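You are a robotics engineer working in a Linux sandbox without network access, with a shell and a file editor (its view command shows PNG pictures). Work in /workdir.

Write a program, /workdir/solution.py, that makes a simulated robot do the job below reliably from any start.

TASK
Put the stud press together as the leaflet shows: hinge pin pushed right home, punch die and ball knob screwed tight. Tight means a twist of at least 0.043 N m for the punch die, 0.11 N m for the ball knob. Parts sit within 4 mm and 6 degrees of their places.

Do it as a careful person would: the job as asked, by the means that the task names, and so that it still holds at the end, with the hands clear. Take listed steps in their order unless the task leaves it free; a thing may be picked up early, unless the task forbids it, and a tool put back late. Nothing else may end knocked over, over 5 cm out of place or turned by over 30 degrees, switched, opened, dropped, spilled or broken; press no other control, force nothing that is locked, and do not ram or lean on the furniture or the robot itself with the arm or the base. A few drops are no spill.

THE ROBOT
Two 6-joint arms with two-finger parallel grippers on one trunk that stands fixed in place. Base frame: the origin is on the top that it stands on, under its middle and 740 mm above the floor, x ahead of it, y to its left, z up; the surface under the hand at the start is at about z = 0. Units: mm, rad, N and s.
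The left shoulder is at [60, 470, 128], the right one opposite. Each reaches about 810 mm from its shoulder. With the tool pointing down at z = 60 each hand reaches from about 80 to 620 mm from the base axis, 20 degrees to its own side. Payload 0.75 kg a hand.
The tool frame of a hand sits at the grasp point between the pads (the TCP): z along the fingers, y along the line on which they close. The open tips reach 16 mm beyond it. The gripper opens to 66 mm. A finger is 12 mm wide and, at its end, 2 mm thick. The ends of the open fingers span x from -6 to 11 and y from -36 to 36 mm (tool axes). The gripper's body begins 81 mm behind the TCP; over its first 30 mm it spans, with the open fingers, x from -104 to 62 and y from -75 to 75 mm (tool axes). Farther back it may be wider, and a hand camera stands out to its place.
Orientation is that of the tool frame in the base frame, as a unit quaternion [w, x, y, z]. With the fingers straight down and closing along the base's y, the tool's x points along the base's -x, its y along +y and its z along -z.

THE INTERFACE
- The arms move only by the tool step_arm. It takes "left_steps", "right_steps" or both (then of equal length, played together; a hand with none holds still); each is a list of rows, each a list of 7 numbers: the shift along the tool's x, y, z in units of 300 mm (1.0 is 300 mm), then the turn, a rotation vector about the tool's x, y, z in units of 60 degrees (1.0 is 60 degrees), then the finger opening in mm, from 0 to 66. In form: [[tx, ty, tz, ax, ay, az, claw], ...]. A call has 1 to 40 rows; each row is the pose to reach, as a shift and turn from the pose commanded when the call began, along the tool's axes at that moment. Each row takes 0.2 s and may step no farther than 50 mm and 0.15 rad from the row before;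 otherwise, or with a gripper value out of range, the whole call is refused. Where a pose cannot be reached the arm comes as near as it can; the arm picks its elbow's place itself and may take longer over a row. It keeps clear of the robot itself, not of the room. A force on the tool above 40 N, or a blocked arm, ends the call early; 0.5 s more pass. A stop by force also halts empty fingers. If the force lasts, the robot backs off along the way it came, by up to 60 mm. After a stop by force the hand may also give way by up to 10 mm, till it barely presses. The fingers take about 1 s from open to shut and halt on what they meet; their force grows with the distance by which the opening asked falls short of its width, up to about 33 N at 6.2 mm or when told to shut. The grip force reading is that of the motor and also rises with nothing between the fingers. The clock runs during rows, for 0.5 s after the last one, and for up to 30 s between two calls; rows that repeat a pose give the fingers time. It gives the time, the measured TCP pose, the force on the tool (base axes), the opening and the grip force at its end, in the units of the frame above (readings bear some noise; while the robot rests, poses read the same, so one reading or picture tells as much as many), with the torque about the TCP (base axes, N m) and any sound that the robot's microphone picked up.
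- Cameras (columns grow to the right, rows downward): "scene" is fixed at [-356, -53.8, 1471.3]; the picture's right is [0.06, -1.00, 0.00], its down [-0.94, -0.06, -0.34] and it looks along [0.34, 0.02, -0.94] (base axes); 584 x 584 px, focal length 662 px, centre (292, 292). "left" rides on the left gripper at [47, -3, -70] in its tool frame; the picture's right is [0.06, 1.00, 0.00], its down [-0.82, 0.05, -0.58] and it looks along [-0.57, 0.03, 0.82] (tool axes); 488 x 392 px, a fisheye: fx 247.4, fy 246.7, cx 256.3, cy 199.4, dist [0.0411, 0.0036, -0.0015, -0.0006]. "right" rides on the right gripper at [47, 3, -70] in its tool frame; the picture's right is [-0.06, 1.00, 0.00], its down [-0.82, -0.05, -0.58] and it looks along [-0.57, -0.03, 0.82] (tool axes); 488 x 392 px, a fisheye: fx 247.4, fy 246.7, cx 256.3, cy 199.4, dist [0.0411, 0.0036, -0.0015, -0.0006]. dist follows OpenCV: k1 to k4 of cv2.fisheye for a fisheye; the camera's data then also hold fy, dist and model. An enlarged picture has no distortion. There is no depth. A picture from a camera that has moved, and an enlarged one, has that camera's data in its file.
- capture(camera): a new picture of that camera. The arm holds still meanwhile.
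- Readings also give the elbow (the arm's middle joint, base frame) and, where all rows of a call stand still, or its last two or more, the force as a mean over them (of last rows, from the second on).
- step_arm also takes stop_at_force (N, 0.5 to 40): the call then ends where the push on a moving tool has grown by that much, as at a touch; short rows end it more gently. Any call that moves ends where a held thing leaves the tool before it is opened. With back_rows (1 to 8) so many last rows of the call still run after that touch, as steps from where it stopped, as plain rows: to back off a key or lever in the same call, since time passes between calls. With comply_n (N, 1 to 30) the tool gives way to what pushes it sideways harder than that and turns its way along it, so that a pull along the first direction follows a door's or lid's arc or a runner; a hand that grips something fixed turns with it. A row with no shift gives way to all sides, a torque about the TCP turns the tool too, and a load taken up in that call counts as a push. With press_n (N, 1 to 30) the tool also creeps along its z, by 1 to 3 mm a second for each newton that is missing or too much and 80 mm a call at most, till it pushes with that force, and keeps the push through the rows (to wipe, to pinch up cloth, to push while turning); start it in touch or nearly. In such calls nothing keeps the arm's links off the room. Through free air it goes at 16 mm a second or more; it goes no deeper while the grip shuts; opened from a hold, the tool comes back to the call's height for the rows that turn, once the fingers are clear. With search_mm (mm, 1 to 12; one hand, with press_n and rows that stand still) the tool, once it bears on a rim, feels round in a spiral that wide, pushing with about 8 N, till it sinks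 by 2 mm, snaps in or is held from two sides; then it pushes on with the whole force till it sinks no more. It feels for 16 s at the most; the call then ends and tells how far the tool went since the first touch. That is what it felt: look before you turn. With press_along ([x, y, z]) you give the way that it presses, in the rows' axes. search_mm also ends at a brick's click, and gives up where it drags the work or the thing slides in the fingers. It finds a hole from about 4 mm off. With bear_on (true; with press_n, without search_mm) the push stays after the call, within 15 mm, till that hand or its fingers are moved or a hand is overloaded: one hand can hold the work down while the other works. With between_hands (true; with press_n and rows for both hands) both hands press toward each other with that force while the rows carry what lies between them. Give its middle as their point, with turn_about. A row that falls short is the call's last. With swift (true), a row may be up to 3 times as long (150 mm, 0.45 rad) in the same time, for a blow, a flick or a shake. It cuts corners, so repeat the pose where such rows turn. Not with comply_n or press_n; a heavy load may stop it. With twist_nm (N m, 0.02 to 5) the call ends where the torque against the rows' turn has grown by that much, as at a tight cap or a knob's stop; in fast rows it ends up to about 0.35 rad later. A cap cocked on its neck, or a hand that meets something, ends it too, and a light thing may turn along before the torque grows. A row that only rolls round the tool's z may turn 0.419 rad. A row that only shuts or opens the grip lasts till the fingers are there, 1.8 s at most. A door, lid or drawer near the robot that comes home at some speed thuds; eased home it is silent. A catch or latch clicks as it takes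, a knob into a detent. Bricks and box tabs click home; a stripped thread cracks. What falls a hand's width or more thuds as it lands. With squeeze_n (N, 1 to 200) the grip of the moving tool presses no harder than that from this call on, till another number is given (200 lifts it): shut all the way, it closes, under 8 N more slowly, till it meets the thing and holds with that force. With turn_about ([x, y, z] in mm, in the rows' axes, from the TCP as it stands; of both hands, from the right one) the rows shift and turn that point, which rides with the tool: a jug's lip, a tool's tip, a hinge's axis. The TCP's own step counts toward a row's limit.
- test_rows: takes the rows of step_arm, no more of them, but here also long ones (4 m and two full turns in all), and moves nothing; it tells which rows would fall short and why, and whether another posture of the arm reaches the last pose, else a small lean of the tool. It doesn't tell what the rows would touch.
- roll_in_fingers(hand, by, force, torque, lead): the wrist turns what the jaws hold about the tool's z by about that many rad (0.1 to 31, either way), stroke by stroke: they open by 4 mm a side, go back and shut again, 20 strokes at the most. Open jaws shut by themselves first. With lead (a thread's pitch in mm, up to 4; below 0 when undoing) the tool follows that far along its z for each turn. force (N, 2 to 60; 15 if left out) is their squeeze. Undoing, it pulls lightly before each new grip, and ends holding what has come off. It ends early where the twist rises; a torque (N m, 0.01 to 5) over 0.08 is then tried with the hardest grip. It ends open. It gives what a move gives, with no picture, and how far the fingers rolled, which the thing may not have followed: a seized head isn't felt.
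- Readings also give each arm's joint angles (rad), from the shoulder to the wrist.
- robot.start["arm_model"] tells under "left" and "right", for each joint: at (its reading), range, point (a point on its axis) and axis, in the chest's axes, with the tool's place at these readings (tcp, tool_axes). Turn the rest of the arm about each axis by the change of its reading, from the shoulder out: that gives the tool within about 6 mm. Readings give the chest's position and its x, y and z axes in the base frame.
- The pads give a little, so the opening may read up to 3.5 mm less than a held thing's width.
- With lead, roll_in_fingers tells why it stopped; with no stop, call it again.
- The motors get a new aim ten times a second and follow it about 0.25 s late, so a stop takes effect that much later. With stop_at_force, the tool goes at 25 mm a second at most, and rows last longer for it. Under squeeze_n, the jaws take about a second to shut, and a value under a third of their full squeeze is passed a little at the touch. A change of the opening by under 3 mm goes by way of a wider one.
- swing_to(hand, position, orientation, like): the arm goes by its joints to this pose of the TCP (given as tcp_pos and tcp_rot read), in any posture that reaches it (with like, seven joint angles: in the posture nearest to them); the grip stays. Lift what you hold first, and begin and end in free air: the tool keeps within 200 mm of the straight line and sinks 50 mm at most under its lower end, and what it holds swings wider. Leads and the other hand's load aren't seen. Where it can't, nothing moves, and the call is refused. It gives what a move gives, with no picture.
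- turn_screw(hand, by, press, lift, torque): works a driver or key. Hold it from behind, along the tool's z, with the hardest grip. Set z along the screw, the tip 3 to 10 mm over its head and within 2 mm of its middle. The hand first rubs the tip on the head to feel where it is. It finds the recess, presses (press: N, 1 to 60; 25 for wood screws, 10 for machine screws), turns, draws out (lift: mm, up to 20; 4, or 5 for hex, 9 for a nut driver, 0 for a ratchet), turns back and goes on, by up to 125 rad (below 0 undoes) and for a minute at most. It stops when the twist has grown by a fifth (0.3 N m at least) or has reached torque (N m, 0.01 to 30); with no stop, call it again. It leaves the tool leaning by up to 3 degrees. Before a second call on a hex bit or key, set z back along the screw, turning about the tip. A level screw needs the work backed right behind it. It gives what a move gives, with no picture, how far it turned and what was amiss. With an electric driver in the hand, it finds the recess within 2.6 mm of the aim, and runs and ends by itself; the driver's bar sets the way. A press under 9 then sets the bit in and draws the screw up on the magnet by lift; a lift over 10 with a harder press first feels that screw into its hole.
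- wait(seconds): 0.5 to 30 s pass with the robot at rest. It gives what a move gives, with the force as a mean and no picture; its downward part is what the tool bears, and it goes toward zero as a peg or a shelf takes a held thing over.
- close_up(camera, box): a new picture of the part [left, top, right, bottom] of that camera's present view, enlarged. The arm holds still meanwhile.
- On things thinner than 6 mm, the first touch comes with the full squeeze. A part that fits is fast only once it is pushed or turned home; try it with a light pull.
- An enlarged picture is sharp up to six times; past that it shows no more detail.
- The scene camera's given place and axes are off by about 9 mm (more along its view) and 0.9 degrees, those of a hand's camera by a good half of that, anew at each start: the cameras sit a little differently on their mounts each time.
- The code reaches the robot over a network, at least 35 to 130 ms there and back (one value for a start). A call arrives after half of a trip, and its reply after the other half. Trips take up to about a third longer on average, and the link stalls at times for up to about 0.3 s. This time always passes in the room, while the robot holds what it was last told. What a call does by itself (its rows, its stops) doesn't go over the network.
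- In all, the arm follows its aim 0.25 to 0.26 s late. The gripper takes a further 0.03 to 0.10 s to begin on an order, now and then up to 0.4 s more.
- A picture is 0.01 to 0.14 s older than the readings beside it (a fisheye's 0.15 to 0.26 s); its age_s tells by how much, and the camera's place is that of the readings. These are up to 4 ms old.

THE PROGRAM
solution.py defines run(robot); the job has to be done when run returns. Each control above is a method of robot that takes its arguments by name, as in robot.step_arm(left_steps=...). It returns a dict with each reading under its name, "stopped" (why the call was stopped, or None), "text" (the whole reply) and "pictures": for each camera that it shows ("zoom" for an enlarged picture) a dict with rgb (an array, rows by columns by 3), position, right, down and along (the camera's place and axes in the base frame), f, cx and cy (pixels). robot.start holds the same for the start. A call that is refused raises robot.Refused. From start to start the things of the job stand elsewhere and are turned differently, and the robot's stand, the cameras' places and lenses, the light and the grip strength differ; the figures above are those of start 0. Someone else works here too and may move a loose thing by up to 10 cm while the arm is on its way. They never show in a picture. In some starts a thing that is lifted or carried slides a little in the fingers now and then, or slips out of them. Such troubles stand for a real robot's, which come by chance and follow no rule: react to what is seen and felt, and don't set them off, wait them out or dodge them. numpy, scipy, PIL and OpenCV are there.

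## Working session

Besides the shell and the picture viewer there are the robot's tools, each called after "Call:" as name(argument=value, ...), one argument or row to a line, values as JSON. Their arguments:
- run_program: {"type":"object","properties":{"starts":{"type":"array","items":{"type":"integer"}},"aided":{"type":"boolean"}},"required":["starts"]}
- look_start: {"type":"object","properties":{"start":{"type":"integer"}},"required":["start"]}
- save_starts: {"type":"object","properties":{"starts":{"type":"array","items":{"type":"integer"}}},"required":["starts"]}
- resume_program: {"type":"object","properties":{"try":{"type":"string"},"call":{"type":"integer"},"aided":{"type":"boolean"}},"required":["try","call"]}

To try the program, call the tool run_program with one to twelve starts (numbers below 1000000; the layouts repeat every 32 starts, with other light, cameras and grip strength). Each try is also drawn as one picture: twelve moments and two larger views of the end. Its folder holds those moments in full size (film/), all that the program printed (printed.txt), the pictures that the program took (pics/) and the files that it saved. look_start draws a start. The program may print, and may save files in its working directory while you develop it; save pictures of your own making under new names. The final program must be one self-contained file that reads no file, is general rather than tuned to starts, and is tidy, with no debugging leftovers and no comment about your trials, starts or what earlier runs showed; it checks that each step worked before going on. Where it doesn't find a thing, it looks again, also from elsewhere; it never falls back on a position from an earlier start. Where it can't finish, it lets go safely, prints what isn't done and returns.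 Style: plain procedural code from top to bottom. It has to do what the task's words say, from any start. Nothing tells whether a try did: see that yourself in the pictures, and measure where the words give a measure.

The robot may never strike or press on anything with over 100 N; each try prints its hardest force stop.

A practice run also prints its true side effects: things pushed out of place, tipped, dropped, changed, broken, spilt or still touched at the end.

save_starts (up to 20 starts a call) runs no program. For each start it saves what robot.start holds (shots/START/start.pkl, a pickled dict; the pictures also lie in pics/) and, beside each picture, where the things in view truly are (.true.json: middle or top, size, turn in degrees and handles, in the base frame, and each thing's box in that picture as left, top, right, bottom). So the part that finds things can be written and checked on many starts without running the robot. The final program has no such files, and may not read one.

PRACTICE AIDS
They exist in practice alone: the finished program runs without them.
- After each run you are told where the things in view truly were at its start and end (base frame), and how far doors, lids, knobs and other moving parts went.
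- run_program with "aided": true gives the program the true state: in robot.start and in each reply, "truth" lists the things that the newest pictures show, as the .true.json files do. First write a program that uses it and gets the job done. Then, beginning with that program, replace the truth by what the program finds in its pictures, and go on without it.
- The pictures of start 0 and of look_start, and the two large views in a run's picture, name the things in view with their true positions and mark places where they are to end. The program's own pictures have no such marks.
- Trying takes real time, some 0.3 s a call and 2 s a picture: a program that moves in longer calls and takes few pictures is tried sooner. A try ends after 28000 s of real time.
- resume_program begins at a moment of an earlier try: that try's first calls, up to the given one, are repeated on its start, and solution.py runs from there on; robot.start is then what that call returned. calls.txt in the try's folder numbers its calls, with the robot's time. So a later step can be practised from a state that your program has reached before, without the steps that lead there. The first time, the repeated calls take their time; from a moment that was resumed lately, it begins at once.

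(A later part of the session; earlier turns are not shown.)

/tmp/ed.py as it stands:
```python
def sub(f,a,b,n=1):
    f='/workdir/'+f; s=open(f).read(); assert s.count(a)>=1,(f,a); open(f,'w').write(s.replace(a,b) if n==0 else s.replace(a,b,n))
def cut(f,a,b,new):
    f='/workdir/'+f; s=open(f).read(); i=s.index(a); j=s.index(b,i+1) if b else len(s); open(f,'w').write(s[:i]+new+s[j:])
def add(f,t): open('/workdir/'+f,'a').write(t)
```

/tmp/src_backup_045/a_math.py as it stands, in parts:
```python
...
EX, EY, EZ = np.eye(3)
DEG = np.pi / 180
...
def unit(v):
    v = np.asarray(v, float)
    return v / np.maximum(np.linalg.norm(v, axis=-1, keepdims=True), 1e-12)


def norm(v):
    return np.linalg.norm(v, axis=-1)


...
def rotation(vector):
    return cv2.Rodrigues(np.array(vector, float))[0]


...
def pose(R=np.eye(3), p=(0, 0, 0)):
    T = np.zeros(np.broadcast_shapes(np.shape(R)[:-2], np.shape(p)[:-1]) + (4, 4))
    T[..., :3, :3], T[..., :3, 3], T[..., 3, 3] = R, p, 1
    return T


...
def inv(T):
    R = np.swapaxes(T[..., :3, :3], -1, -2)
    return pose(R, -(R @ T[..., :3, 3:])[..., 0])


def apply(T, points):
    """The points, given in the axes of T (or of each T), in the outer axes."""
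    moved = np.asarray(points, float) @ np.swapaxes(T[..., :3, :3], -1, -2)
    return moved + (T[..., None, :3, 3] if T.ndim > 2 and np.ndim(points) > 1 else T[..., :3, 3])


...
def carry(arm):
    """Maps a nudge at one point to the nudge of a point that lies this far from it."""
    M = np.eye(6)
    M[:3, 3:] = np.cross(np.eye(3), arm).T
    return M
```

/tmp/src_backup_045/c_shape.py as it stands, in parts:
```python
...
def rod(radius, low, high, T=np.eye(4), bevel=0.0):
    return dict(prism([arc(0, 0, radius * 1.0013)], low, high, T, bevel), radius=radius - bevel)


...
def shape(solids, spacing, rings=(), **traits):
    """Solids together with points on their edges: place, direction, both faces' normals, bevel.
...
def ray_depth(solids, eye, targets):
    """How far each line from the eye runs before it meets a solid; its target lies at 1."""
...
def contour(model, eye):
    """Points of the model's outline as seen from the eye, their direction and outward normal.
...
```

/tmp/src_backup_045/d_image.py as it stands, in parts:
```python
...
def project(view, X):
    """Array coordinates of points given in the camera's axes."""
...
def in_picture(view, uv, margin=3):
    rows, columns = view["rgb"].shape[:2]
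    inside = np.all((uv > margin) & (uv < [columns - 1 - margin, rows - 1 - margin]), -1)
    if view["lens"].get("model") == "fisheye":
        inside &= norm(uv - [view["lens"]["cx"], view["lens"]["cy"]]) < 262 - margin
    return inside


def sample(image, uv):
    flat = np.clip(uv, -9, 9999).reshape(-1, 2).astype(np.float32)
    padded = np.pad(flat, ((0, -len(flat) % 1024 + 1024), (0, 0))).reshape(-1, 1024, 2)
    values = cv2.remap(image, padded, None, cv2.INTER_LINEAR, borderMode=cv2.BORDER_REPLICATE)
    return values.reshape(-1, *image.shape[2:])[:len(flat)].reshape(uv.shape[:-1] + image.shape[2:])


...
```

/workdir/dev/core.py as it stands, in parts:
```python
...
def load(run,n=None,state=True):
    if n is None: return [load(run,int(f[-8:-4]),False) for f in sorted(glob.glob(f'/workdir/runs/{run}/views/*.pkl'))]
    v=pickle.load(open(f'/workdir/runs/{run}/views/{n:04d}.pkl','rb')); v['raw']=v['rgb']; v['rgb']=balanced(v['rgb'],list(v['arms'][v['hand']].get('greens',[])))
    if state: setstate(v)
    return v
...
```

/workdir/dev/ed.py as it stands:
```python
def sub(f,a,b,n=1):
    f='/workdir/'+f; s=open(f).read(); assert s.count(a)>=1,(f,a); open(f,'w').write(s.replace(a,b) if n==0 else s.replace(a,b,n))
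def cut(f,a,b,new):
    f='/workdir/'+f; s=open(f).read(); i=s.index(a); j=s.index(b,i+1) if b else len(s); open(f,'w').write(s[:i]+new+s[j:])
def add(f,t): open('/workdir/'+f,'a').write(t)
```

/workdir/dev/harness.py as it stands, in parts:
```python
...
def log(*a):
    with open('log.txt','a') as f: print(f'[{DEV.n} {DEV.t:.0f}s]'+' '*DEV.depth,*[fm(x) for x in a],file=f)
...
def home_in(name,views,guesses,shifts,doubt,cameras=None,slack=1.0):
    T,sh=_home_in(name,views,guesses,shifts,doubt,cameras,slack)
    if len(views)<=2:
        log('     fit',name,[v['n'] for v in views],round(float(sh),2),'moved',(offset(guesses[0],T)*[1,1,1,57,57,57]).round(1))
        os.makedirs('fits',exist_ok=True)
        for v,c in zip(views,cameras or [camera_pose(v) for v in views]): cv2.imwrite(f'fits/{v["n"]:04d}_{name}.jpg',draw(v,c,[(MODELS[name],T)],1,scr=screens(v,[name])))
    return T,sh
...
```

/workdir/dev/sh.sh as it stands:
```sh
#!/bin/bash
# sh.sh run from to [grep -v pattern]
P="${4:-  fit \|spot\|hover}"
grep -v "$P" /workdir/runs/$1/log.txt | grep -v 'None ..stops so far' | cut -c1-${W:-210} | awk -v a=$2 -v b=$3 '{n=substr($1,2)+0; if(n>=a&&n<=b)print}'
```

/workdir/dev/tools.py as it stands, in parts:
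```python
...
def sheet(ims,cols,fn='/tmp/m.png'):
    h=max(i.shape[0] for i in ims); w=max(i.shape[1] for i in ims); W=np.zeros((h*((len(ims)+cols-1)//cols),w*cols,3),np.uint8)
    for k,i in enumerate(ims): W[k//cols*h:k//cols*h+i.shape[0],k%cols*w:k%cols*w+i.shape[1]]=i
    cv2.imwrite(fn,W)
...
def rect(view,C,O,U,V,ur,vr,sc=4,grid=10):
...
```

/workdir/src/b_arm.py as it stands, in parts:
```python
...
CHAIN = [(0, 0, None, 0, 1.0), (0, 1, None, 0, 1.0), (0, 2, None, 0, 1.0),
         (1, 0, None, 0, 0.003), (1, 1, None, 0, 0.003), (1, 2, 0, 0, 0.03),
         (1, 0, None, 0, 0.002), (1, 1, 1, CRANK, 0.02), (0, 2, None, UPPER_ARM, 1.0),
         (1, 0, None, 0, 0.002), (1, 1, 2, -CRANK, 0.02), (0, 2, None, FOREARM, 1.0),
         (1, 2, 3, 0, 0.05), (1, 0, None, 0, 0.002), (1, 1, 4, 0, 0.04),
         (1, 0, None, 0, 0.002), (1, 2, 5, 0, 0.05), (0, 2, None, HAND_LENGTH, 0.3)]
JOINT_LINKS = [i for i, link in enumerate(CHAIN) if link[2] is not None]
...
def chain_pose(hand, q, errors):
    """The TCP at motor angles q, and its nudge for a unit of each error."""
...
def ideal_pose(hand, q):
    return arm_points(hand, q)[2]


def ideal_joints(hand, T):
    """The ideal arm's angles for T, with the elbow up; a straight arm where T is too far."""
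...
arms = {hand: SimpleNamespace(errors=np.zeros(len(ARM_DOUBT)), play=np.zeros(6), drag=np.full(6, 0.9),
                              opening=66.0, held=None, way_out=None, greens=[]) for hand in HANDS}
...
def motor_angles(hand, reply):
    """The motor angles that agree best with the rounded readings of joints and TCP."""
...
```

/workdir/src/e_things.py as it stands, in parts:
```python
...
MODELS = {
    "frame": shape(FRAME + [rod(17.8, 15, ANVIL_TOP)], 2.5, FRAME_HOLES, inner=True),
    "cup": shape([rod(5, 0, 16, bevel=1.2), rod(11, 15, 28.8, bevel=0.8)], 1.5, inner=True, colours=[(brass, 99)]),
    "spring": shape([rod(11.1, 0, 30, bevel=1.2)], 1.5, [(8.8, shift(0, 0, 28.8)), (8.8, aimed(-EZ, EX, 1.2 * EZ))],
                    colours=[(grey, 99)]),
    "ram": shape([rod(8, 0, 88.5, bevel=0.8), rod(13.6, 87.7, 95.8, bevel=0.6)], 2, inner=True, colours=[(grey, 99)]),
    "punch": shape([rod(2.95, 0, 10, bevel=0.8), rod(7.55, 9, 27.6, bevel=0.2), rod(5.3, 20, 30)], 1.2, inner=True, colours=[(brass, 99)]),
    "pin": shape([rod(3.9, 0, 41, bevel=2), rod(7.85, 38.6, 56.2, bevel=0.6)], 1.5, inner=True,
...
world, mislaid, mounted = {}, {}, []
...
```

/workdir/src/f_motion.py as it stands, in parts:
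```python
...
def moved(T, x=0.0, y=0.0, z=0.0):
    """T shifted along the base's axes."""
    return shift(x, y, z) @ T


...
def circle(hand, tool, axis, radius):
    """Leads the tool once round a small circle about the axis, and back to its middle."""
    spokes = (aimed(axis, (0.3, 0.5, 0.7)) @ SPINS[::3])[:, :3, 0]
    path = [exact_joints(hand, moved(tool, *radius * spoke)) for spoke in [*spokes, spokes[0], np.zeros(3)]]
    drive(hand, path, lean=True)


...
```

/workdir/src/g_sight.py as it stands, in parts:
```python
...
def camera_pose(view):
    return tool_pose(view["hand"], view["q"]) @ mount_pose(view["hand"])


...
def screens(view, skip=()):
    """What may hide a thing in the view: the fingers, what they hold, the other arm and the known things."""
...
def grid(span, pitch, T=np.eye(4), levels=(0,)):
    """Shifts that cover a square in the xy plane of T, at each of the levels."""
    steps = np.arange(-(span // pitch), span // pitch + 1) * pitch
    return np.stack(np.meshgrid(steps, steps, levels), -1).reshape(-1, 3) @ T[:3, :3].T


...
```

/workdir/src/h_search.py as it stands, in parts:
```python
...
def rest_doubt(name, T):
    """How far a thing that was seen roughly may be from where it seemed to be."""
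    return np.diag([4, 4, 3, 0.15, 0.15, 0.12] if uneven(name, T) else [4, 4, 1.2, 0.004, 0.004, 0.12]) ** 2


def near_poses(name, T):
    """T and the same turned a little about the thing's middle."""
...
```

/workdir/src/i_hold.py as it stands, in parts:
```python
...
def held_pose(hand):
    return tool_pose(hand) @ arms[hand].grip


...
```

```bash
cd /workdir; cat > /tmp/t.py <<'EOF'
exec(open('/workdir/dev/core.py').read())
def moves(run):
    f=open(f'/workdir/runs/{run}/moves.pkl','rb'); M=[]
    while True:
        try: M.append(pickle.load(f))
        except EOFError: return M
for run,h,a,b in (('046_start0','left',511,517),('046_start3','left',456,460),('046_start5','left',197,203),('046_start12','left',76,82)):
    prev=None
    for n,k,kw,r in moves(run):
            q=motor_angles(h,r); T,rates=chain_pose(h,q,np.zeros(len(CHAIN))); J=rates[:,JOINT_LINKS]
            tau=J.T@np.r_[np.array(r[h+'_contact_force'])/1000,r[h+'_torque']]
            if h+'_steps' in kw and a<=n<=b:
                row=kw[h+'_steps'][-1]; S=pose(rotation(np.array(row[3:6])*60*DEG),np.array(row[:3])*300)
                dc=ideal_joints(h,ideal_pose(h,prev[0])@S)-prev[0]; x=dc-(q-prev[0])
                print(n,'dlag',(x*1000).round(),'dtau',tau-prev[1],'F',r[h+'_contact_force'],r[h+'_torque'])
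            prev=(q,tau)
    print()
EOF
python3 /tmp/t.py
```

```text
511 dlag [ -1.  16. -15.  -8.  -1.   8.] dtau [ 0.36 -0.    4.29  0.1   2.75  0.01] F [-1.6, 6.9, -2.4] [0.02, -0.05, -0.02]
512 dlag [-16.   2.   0.  -1.  -8. -13.] dtau [ 1.19 -0.39  0.52  0.41  0.41  0.11] F [0.3, 10.8, -2.3] [-0.11, -0.04, -0.2]
513 dlag [-2.  2. -4. -6.  4.  4.] dtau [ 0.31  0.14  0.02  0.11 -0.03 -0.  ] F [1.1, 10.7, -2.6] [-0.12, -0.06, -0.19]
515 dlag [ 1.  0. -1. -8.  2.  5.] dtau [-0.26 -0.19 -0.04  0.09  0.02  0.08] F [0.3, 11.5, -2.2] [-0.08, -0.23, -0.15]
517 dlag [-1.  1. -2.  1.  4. -1.] dtau [ 0.01  0.88  0.75  0.06  0.19 -0.04] F [0.9, 8.0, -3.2] [-0.04, -0.24, 0.07]

456 dlag [ -6.  19. -10.   1.   8.  -6.] dtau [ 0.21 -1.04  1.43  0.11  1.3   0.1 ] F [-1.7, 8.9, -3.4] [-0.11, -0.03, -0.15]
457 dlag [-12.  -2.  -0. -11. -10.  -2.] dtau [ 0.86 -0.29  1.11  0.39  0.89  0.11] F [-1.3, 14.1, -3.5] [-0.09, -0.06, -0.26]
458 dlag [-1. -0.  1. -5.  1.  5.] dtau [ 0.48 -0.33 -0.43  0.12 -0.16 -0.02] F [-0.1, 14.0, -2.7] [-0.12, -0.01, -0.26]
460 dlag [-1.  0.  1. -3. -3.  2.] dtau [0.08 0.44 0.72 0.04 0.26 0.03] F [-0.6, 15.0, -3.8] [-0.11, -0.08, -0.27]

197 dlag [ 1. -2.  1.  0.  5. -5.] dtau [-0.3   0.59  0.4   0.15 -0.11  0.12] F [-5.3, 6.0, 0.9] [-0.07, -0.06, 0.03]
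198 dlag [-0. -0.  1. -2. -2. -4.] dtau [ 0.25  0.35 -0.17  0.04 -0.34  0.02] F [-4.4, 5.1, -0.2] [-0.04, -0.12, 0.03]
199 dlag [ -3.   5.  17. -10.  -5.  18.] dtau [ 1.34 -2.24 -3.41 -1.37 -0.77 -0.14] F [1.2, -1.2, 3.6] [0.06, 0.09, -0.05]
200 dlag [ 1. -2.  5. -1. -1.  5.] dtau [-0.05  0.56  0.33  0.15 -0.08 -0.01] F [1.1, -1.2, 2.4] [0.08, 0.1, -0.06]
201 dlag [-2. -3. -0.  5. -3. -5.] dtau [-0.05 -0.78 -0.28 -0.11  0.22  0.03] F [0.8, -0.7, 4.2] [0.08, 0.05, -0.06]
202 dlag [-42.  14. -33. -25. -19. -13.] dtau [ 2.67 -2.5   5.12  2.46  3.08  0.19] F [-3.6, 27.4, 14.3] [-0.12, -0.16, 0.02]
203 dlag [-42.   9. -17. -19. -22. -19.] dtau [-3.69  5.09 -3.77 -1.83 -3.38 -0.12] F [-0.6, -2.2, -1.6] [0.1, 0.06, -0.21]

76 dlag [ 0.  0. -0.  0. -6.  0.] dtau [-0.48 -0.21  0.83  0.33  0.81  0.13] F [-1.7, 2.1, 4.3] [-0.12, -0.06, -0.11]
77 dlag [1. 0. 0. 0. 2. 2.] dtau [ 1.02 -0.1  -0.63 -0.22 -0.39 -0.03] F [0.9, 1.8, 4.1] [-0.2, 0.03, -0.11]
78 dlag [-42. -12.  -4. -19.   0.  -3.] dtau [ 4.05  1.06  0.18  0.78 -1.35 -0.1 ] F [8.4, 7.0, 1.9] [0.15, 0.08, -0.27]
79 dlag [-24.   2.   3.   2.  15.   5.] dtau [ 0.97  0.57 -0.32 -0.13 -0.67 -0.08] F [11.1, 5.9, 0.3] [0.21, 0.16, -0.27]
80 dlag [-22.  -2.   8.   4.   9.  12.] dtau [ 0.14  0.51 -2.64 -1.17 -1.39 -0.1 ] F [15.9, -4.6, -2.9] [0.24, 0.2, -0.16]
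81 dlag [ 1. -1.  3.  7.  6. -5.] dtau [ 2.83 -1.73  0.08  0.   -0.08  0.1 ] F [18.2, 2.8, 1.1] [-0.08, 0.04, 0.07]
82 dlag [ 3. -5.  7.  8. -0. -3.] dtau [-1.23 -0.17 -1.49 -0.58 -0.04  0.16] F [18.1, -3.9, 0.2] [-0.21, -0.04, -0.02]
```

```bash
cd /workdir; cat > /tmp/t.py <<'EOF'
exec(open('/workdir/dev/core.py').read())
for run,n in (('046_start0',505),('046_start3',453)):
    v=load(run,n); a=arms['left']; T,rates=chain_pose('left',a.q,a.errors); J=rates[:,JOINT_LINKS]; F=world['frame']
    P=held_pose('left'); f=-F[:3,1]; J=carry(P[:3,3]-T[:3,3])@J
    tau=J[:3].T@f/1000; print('q',a.q,'tau/N',tau,'tool axes in frame',(F[:3,:3].T@T[:3,:3]).T.round(2).tolist())
    for kp in ([43,265,227,10.4,37,10.4],[65,265,227,30,60,10.4]):
        dq=tau/np.array(kp); d=J@dq; print(kp,'dq for 4.5N',(dq*4500).round(),'shift',d[:3]@F[:3,:3]*4.5,'rot',d[3:]@F[:3,:3]*4.5*57)
EOF
python3 /tmp/t.py; dev/sh.sh 046_start5 150 172 | head -30; grep "look_closely\|plan_frame" runs/046_start5/log.txt | head -12 | cut -c1-220
```

```text
q [-1.15 -0.13  1.9   0.    0.8   1.38] tau/N [-0.4   0.02 -0.06 -0.15 -0.04 -0.  ] tool axes in frame [[0.08, 0.99, -0.14], [0.87, 0.0, 0.5], [0.49, -0.16, -0.86]]
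[43, 265, 227, 10.4, 37, 10.4] dq for 4.5N [-42.   0.  -1. -63.  -4.  -0.] shift [ -7.17 -26.39   4.34] rot [-3.5   0.56 -1.65]
[65, 265, 227, 30, 60, 10.4] dq for 4.5N [-28.   0.  -1. -22.  -3.  -0.] shift [ -4.18 -14.56   1.87] rot [-1.24  0.1  -1.32]
q [-1.17  0.    1.7  -0.03  1.04  1.31] tau/N [-0.42  0.02 -0.06 -0.17 -0.05 -0.  ] tool axes in frame [[0.06, 0.99, -0.15], [0.93, -0.0, 0.36], [0.36, -0.17, -0.92]]
[43, 265, 227, 10.4, 37, 10.4] dq for 4.5N [-44.   0.  -1. -74.  -6.  -0.] shift [ -9.71 -31.42   5.15] rot [-4.14  0.81 -1.92]
[65, 265, 227, 30, 60, 10.4] dq for 4.5N [-29.   0.  -1. -26.  -3.  -0.] shift [ -5.37 -16.77   2.16] rot [-1.47  0.16 -1.44]
[151 450s] >> set_frame
[151 450s]  plan_frame [[190.0, 45.0, 0.0], -217.02, []]
[151 450s]  >> drag_frame [-29.5, 10.4, 0.0]
[165 471s]      > step_arm {} None ["left hand out of reach, approached as far as the arm can: row 2 (row 2: the arm would meet the robot's body; short by 6.0 mm and 0.0 rad)"]
[166 472s]      > step_arm {} None ["left hand out of reach, approached as far as the arm can: row 1 (row 1: the arm would meet the robot's body; short by 4.0 mm and 0.0 rad)"]
[166 472s]   >> let_go left
[171 482s]   search_frame [True, 0.75, [204.9, 54.5], 160.4]
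[172 485s]  plan_frame [[204.9, 54.5, 0.0], 149.6, []]
[172 485s]  >> turn_frame 1.8
[52 156s]  look_closely ['pin', False, None]
[56 164s]  look_closely ['pin', False, None]
[70 226s]  !!! SETBACK the right arm has no free way whole>look_round>look_round>seek>look_closely>two_views>go_and_see>go_to_best>_sb
[89 269s]  look_closely ['pin', False, None]
[100 310s]  !!! SETBACK the right arm has no free way whole>look_round>look_round>seek>look_closely>two_views>go_and_see>go_to_best>_sb
[119 357s]  look_closely ['pin', False, None]
[132 409s]  !!! SETBACK the right arm has no free way whole>look_round>look_round>seek>look_closely>two_views>go_and_see>go_to_best>_sb
[151 450s]  plan_frame [[190.0, 45.0, 0.0], -217.02, []]
[172 485s]  plan_frame [[204.9, 54.5, 0.0], 149.6, []]
[184 514s]  plan_frame [[197.9, 59.4, 0.0], 50.13, []]
[193 537s]  plan_frame [[180.0, 45.0, 0.0], 0.62, []]
[209 564s]  plan_frame [[180.0, 45.0, 0.0], 0.88, []]
```

```bash
cd /workdir; cat > /tmp/t.py <<'EOF'
exec(open('/workdir/dev/core.py').read())
ims=[]
for run,ns in (('046_start14',(336,338)),('046_start12',(258,260)),('046_start0',(280,282))):
    V=[load(run,n) for n in ns]; T,sh=home_in('punch',V,[world['punch']],grid(6,1.5,levels=(-2,0,2)),rest_doubt('punch',world['punch'])); print(sh,T[:3,3])
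    for v in V:
        cam=camera_pose(v); d=unit((cam[:3,3]-T[:3,3])*(1,1,0)); U=np.cross(EZ,d); print(np.arcsin(unit(cam[:3,3]-T[:3,3])[2])/DEG)
        im=rect(v,cam,T[:3,3],U,EZ,(-15,15),(-40,10),10,5)
        P,_,_=contour(MODELS['punch'],apply(inv(T),cam[:3,3])); P=apply(T,P); e=cam[:3,3]; P=e+(P-e)*(((T[:3,3]-e)@d)/((P-e)@d))[:,None]-T[:3,3]
        for p in P: cv2.circle(im,(int((p@U+15)*10),int((10-p[2])*10)),1,(0,0,255),-1)
        ims.append(im)
sheet(ims,6)
EOF
python3 /tmp/t.py
```

```text
0.583941605839416 [215.93 -29.35 217.07]
29.576114262169327
31.224048732595797
0.6970802919708029 [212.01   6.84 218.18]
79.06842467303167
35.58930623508563
0.6691176470588235 [209.27   4.81 218.58]
71.97331374166977
42.998379782473855
```

View /tmp/m.png

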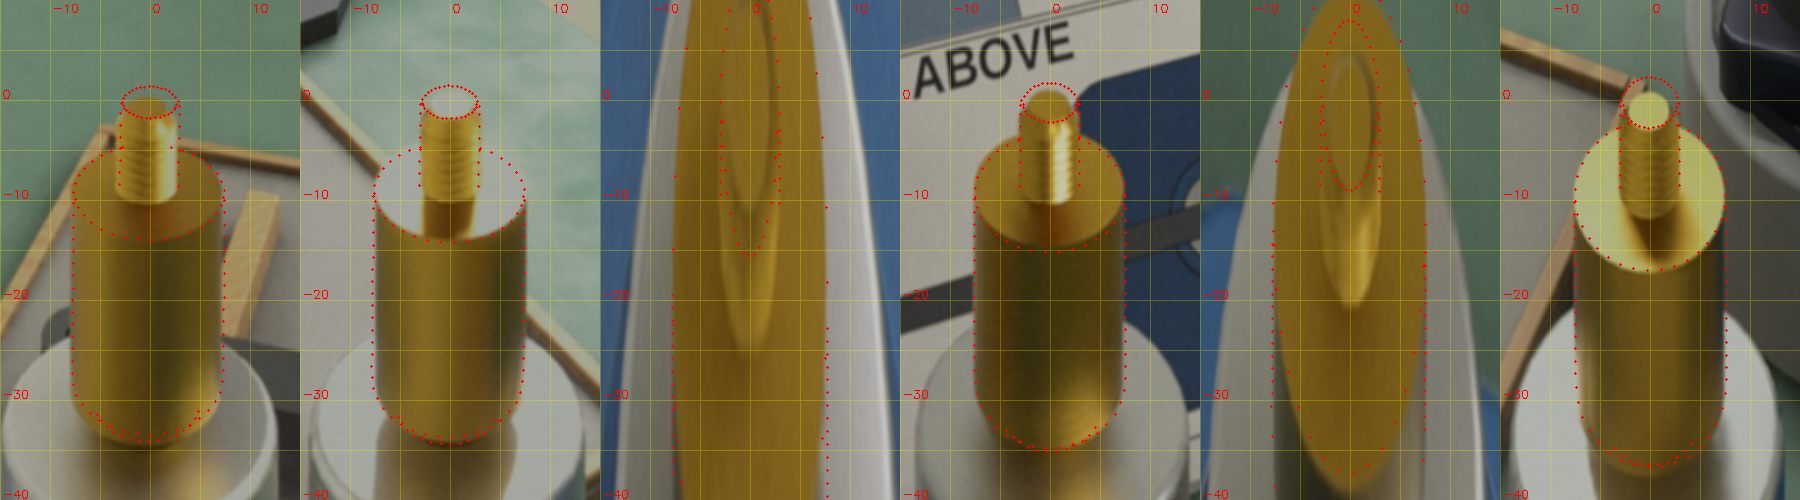

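```bash
cd /workdir; cat > /tmp/e.py <<'EOF'
exec(open('/workdir/dev/ed.py').read())
sub('src/e_things.py','''    "punch": shape([rod(2.95, 0, 10, bevel=0.8), rod(7.55, 9, 27.6, bevel=0.2), rod(5.3, 20, 30)], 1.2, inner=True, colours=[(brass, 99)]),''',
'''    "punch": shape([rod(2.95, 1.2, 10, bevel=0.3), rod(2.1, 0.5, 2), rod(7.55, 9, 28.2, bevel=0.2), rod(5.8, 20, 30.2)], 1.2,
                   inner=True, colours=[(brass, 99)]),''')
EOF
python3 /tmp/e.py; cat > dev/shares.py <<'EOF'
exec(open('/workdir/dev/core.py').read())
import re,collections
out=collections.defaultdict(lambda:([],[]))
def colour_share(name,views,T):
    model=MODELS[name]; res=[]
    for v in views:
        cam=camera_pose(v); eye=cam[:3,3]
        P,_,o=contour(dict(model,inner=False,marks=model['marks'][:0]),apply(inv(T),eye)); zone=np.searchsorted([t for _,t in model['colours']],P[:,2])
        I=apply(T,P-2*o); uv=project(v,apply(inv(cam),I)); k=in_picture(v,uv)&(ray_depth(screens(v,[name]),eye,I)>0.98)
        c=sample(v['rgb'],uv); res+= [model['colours'][z][0](c[i]) for i,z in enumerate(zone) if k[i]]
    return np.mean(res) if res else 0
for run in sys.argv[1:]:
    L=open(f'/workdir/runs/{run}/log.txt').read().split('\n'); cnt=collections.Counter()
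    for a,b in zip(L,L[1:]):
        m=re.search(r'fit (\w+) \[(\d+), (\d+)\]',a)
        if not m or 'look_closely' not in b: continue
        name=m[1]; cnt[name]+=1
        if cnt[name]>4: continue
        V=[load(run,int(m[2])),load(run,int(m[3]))]
        if name not in world: continue
        T0=world[name]; G=grid(8,1.6,levels=(-4,-2,0,2,4))
        T,sh=home_in(name,V,near_poses(name,T0),G,rest_doubt(name,T0)); out[name][0].append((round(sh,2),round(colour_share(name,V,T),2)))
        for d in ((25,0),(-12,22),(-12,-22)):
            T1=moved(T0,*d); T,sh=home_in(name,V,near_poses(name,T1),G,rest_doubt(name,T1))
            if norm((T-T0)[:3,3])>6: out[name][1].append((round(sh,2),round(colour_share(name,V,T),2)))
for n,(a,b) in out.items(): print(n,'\n  true',[tuple(map(float,x)) for x in sorted(a)[:8]],'\n  false',[tuple(map(float,x)) for x in sorted(b)[::-1][:8]])
EOF
time python3 dev/shares.py 046_start{0,3,5,8,12,14}
```

```text
pin 
  true [(0.59, 0.9100000262260437), (0.61, 0.8999999761581421), (0.65, 0.3700000047683716), (0.67, 0.7099999785423279), (0.68, 0.6899999976158142), (0.68, 0.9700000286102295), (0.71, 0.46000000834465027), (0.72, 0.5)] 
  false [(0.46, 0.7099999785423279), (0.41, 0.7400000095367432), (0.39, 0.20999999344348907), (0.39, 0.0), (0.32, 0.25), (0.3, 0.4399999976158142), (0.29, 0.10000000149011612), (0.27, 0.23999999463558197)]
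cup 
  true [(0.88, 0.8899999856948853), (0.88, 0.9300000071525574), (0.91, 0.8500000238418579), (0.91, 0.8899999856948853), (0.94, 0.8700000047683716), (0.96, 0.8700000047683716)] 
  false [(0.32, 0.0), (0.25, 0.0), (0.21, 0.0), (0.17, 0.09000000357627869), (0.15, 0.0), (0.14, 0.029999999329447746), (0.12, 0.14000000059604645), (0.11, 0.05000000074505806)]
spring 
  true [(0.58, 0.9599999785423279), (0.68, 0.9300000071525574), (0.7, 0.9300000071525574), (0.72, 0.8500000238418579), (0.73, 0.800000011920929), (0.75, 0.7400000095367432), (0.78, 0.8700000047683716)] 
  false [(0.21, 0.6700000166893005), (0.2, 0.4699999988079071), (0.18, 0.5), (0.18, 0.4300000071525574), (0.18, 0.4099999964237213), (0.16, 0.5), (0.16, 0.3799999952316284), (0.16, 0.0)]
ram 
  true [(0.71, 0.3100000023841858), (0.84, 0.27000001072883606), (0.86, 0.4099999964237213), (0.9, 0.4699999988079071), (0.91, 0.30000001192092896), (0.91, 0.6200000047683716)] 
  false [(0.39, 0.23000000417232513), (0.31, 0.46000000834465027), (0.3, 0.4699999988079071), (0.3, 0.3100000023841858), (0.28, 0.30000001192092896), (0.27, 0.3100000023841858), (0.23, 0.28999999165534973), (0.22, 0.27000001072883606)]
punch 
  true [(0.53, 0.6899999976158142), (0.6, 0.6800000071525574), (0.68, 0.8500000238418579), (0.77, 0.9399999976158142), (0.79, 0.41999998688697815), (0.79, 0.5099999904632568), (0.81, 0.5199999809265137), (0.81, 0.6600000262260437)] 
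  false [(0.29, 0.0), (0.22, 0.0), (0.21, 0.0), (0.21, 0.0), (0.2, 0.0), (0.19, 0.0), (0.17, 0.25999999046325684), (0.17, 0.0)]
lever 
  true [(0.75, 0.9800000190734863), (0.78, 0.9700000286102295), (0.78, 0.9700000286102295), (0.81, 0.9599999785423279), (0.84, 0.949999988079071), (0.86, 0.9800000190734863), (0.88, 0.9700000286102295)] 
  false [(0.5, 0.9599999785423279), (0.48, 0.949999988079071), (0.45, 0.9700000286102295), (0.45, 0.9100000262260437), (0.44, 0.9100000262260437), (0.43, 0.9399999976158142), (0.4, 0.9399999976158142), (0.39, 0.949999988079071)]
real	0m30.431s
user	0m30.402s
sys	0m0.186s
```

```bash
cd /workdir && ls && wc -l src/*.py dev/*.py
```

```text
dev
pics
runs
shots
solution.py
src
start0
   110 src/a_math.py
   105 src/b_arm.py
   160 src/c_shape.py
   198 src/d_image.py
   167 src/e_things.py
   267 src/f_motion.py
   245 src/g_sight.py
   320 src/h_search.py
   181 src/i_hold.py
   115 src/j_frame.py
   167 src/k_fetch.py
   390 src/l_steps.py
     1 dev/all.py
     4 dev/build.py
    30 dev/core.py
     5 dev/ed.py
   140 dev/harness.py
    98 dev/lib0.py
    12 dev/mont.py
    18 dev/mv.py
    11 dev/names.py
    10 dev/plot.py
    10 dev/rolls.py
    26 dev/shares.py
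    27 dev/stiff.py
    29 dev/tools.py
     5 dev/vw.py
  2851 total
```

```bash
cd /workdir && cat src/a_math.py src/b_arm.py
```

```text
"""Puts the stud press together: cup die, spring, ram, punch die, lever, hinge pin, ball knob.

Lengths are in mm, angles in rad, poses are 4 x 4 matrices in the base frame.
"""
from types import SimpleNamespace

import cv2
import numpy as np
from scipy.spatial.transform import Rotation

HANDS = ("left", "right")
EX, EY, EZ = np.eye(3)
DEG = np.pi / 180


# ---------------------------------------------------------------- poses

def unit(v):
    v = np.asarray(v, float)
    return v / np.maximum(np.linalg.norm(v, axis=-1, keepdims=True), 1e-12)


def norm(v):
    return np.linalg.norm(v, axis=-1)


def wrap(angle):
    return (angle + np.pi) % (2 * np.pi) - np.pi


def heading(angle):
    return np.stack([np.cos(angle), np.sin(angle), 0 * np.asarray(angle, float)], -1)


def azimuth(v):
    return np.arctan2(v[..., 1], v[..., 0])


def rotation(vector):
    return cv2.Rodrigues(np.array(vector, float))[0]


def rotvec(R):
    return Rotation.from_matrix(R[..., :3, :3]).as_rotvec()


def pose(R=np.eye(3), p=(0, 0, 0)):
    T = np.zeros(np.broadcast_shapes(np.shape(R)[:-2], np.shape(p)[:-1]) + (4, 4))
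    T[..., :3, :3], T[..., :3, 3], T[..., 3, 3] = R, p, 1
    return T


def shift(x, y, z):
    return pose(p=np.stack(np.broadcast_arrays(x, y, z), -1))


def turn(axis, angle):
    """The turn, or an array of turns, about a unit axis through the origin."""
    K, angle = np.cross(np.eye(3), axis), np.asarray(angle, float)[..., None, None]
    return pose(np.eye(3) + np.sin(angle) * K + (1 - np.cos(angle)) * (K @ K))


SPINS = turn(EZ, np.arange(0, 360, 10) * DEG)


def standing(x, y, z=0.0, yaw=0.0):
    return shift(x, y, z) @ turn(EZ, yaw)


def aimed(z, x, p=(0, 0, 0)):
    """The pose at p with this z axis, and its x axis as near to x as can be."""
    z = unit(z)
    y = unit(np.cross(z, x))
    return pose(np.stack(np.broadcast_arrays(np.cross(y, z), y, z), -1), p)


def inv(T):
    R = np.swapaxes(T[..., :3, :3], -1, -2)
    return pose(R, -(R @ T[..., :3, 3:])[..., 0])


def apply(T, points):
    """The points, given in the axes of T (or of each T), in the outer axes."""
    moved = np.asarray(points, float) @ np.swapaxes(T[..., :3, :3], -1, -2)
    return moved + (T[..., None, :3, 3] if T.ndim > 2 and np.ndim(points) > 1 else T[..., :3, 3])


def nudge(T, d):
    """T shifted by d[:3] and turned by d[3:] about its own origin, in the outer axes."""
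    return pose(rotation(d[3:]) @ T[:3, :3], T[:3, 3] + d[:3])


def offset(A, B):
    """The nudge that takes pose A to pose B."""
    return np.concatenate([B[..., :3, 3] - A[..., :3, 3], rotvec(B @ inv(A))], -1)


def between(A, B, share):
    return nudge(A, offset(A, B) * share)


def angle_between(a, b):
    return np.arccos(np.clip(np.dot(unit(a), unit(b)), -1, 1))


def carry(arm):
    """Maps a nudge at one point to the nudge of a point that lies this far from it."""
    M = np.eye(6)
    M[:3, 3:] = np.cross(np.eye(3), arm).T
    return M


# ---------------------------------------------------------------- the arms and their errors

SHOULDER = {"left": np.array([60.0, 470.0, 128.0]), "right": np.array([60.0, -470.0, 128.0])}
JOINT_SIGN = {"left": np.array([-1, 1, 1, -1, 1, -1.0]), "right": np.ones(6)}
UPPER_ARM, FOREARM, HAND_LENGTH, CRANK = 305.9, 299.9, 199.8, 0.1961
JOINT_LOW = np.array([-2.4, -1.7, 0.55, -2.95, 0.2, -2.95])
JOINT_HIGH = np.array([2.4, 1.15, 2.95, 2.95, 2.12, 2.95])

# From shoulder to TCP: (turns or slides, axis, joint, fixed value, how far off it may be).
CHAIN = [(0, 0, None, 0, 1.0), (0, 1, None, 0, 1.0), (0, 2, None, 0, 1.0),
         (1, 0, None, 0, 0.003), (1, 1, None, 0, 0.003), (1, 2, 0, 0, 0.03),
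         (1, 0, None, 0, 0.002), (1, 1, 1, CRANK, 0.02), (0, 2, None, UPPER_ARM, 1.0),
         (1, 0, None, 0, 0.002), (1, 1, 2, -CRANK, 0.02), (0, 2, None, FOREARM, 1.0),
         (1, 2, 3, 0, 0.05), (1, 0, None, 0, 0.002), (1, 1, 4, 0, 0.04),
         (1, 0, None, 0, 0.002), (1, 2, 5, 0, 0.05), (0, 2, None, HAND_LENGTH, 0.3)]
JOINT_LINKS = [i for i, link in enumerate(CHAIN) if link[2] is not None]
MOUNT_DOUBT = [5.0] * 3 + [0.008] * 3
ARM_DOUBT = np.array([link[4] for link in CHAIN] + MOUNT_DOUBT)


def chain_pose(hand, q, errors):
    """The TCP at motor angles q, and its nudge for a unit of each error."""
    R, p = np.eye(3), SHOULDER[hand]
    axes, points = [], []
    for (turns, axis, joint, value, _), error in zip(CHAIN, errors):
        value = value + error + (0 if joint is None else q[joint])
        axes.append(R[:, axis])
        points.append(p)
        if turns:
            R = R @ rotation(np.eye(3)[axis] * value)
        else:
            p = p + R[:, axis] * value
    axes = np.array(axes)
    turning = np.array([[link[0]] for link in CHAIN])
    moves = np.where(turning, np.cross(axes, p - np.array(points)), axes)
    return pose(R, p), np.hstack([moves, axes * turning]).T


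def arm_points(hand, q):
    """Elbow, wrist and TCP pose of the ideal arm, for one posture or an array of them."""
    q = np.moveaxis(q, -1, 0)
    T = turn(EZ, q[0])
    elbow = SHOULDER[hand] + (T @ turn(EY, q[1] + CRANK))[..., :3, 2] * UPPER_ARM
    T = T @ turn(EY, q[1] + q[2])
    wrist = elbow + T[..., :3, 2] * FOREARM
    T = T @ turn(EZ, q[3]) @ turn(EY, q[4]) @ turn(EZ, q[5])
    return elbow, wrist, pose(T[..., :3, :3], wrist + T[..., :3, 2] * HAND_LENGTH)


def ideal_pose(hand, q):
    return arm_points(hand, q)[2]


def ideal_joints(hand, T):
    """The ideal arm's angles for T, with the elbow up; a straight arm where T is too far."""
    d = T[..., :3, 3] - HAND_LENGTH * T[..., :3, 2] - SHOULDER[hand]
    far = np.clip(norm(d), 30, UPPER_ARM + FOREARM - 0.01)
    rise = np.arctan2(norm(d[..., :2]), d[..., 2])
    upper = rise - np.arccos((UPPER_ARM ** 2 + far ** 2 - FOREARM ** 2) / (2 * UPPER_ARM * far))
    fore = rise + np.arccos((FOREARM ** 2 + far ** 2 - UPPER_ARM ** 2) / (2 * FOREARM * far))
    M = turn(EY, -fore) @ turn(EZ, -azimuth(d)) @ T
    return np.stack([azimuth(d), upper - CRANK, fore - upper + CRANK,
                     np.arctan2(M[..., 1, 2], M[..., 0, 2]), np.arccos(np.clip(M[..., 2, 2], -1, 1)),
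                     np.arctan2(M[..., 2, 1], -M[..., 2, 0])], -1)


def joint_room(hand, q):
    """How far each posture is from the ends of the joints' ranges and from above the shoulder."""
    wrist = arm_points(hand, q)[1] - SHOULDER[hand]
    out = np.sum(wrist * heading(q[..., 0]), -1)
    return np.minimum(np.minimum(q - JOINT_LOW, JOINT_HIGH - q).min(-1), (out - 110) / 300)


arms = {hand: SimpleNamespace(errors=np.zeros(len(ARM_DOUBT)), play=np.zeros(6), drag=np.full(6, 0.9),
                              opening=66.0, held=None, way_out=None, greens=[]) for hand in HANDS}


def tool_pose(hand, q=None):
    """Where the TCP truly is, by what is known of the arm's errors."""
    return chain_pose(hand, arms[hand].q if q is None else q, arms[hand].errors)[0]


def rough_joints(hand, T):
    """Motor angles for T, or an array of poses, to about a millimetre."""
    return ideal_joints(hand, T) - arms[hand].errors[JOINT_LINKS]


def exact_joints(hand, T):
    q = rough_joints(hand, T)
    for _ in range(2):
        reached, rates = chain_pose(hand, q, arms[hand].errors)
        q = q + np.clip(np.linalg.lstsq(rates[:, JOINT_LINKS], offset(reached, T), rcond=1e-6)[0], -0.1, 0.1)
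    return q


def motor_angles(hand, reply):
    """The motor angles that agree best with the rounded readings of joints and TCP."""
    q = np.delete(reply[hand + "_joint angles"], 2) * JOINT_SIGN[hand]
    read = pose(Rotation.from_quat(np.roll(reply[hand + "_tcp_rot"], -1)).as_matrix(), reply[hand + "_tcp_pos"])
    reached, rates = chain_pose(hand, q, np.zeros(len(CHAIN)))
    weight = 1 / np.array([0.1] * 3 + [6e-4] * 3 + [3e-4] * 6)
    A, b = np.vstack([rates[:, JOINT_LINKS], np.eye(6)]), np.append(offset(reached, read), np.zeros(6))
    return q + np.linalg.lstsq(A * weight[:, None], b * weight, rcond=None)[0]
```

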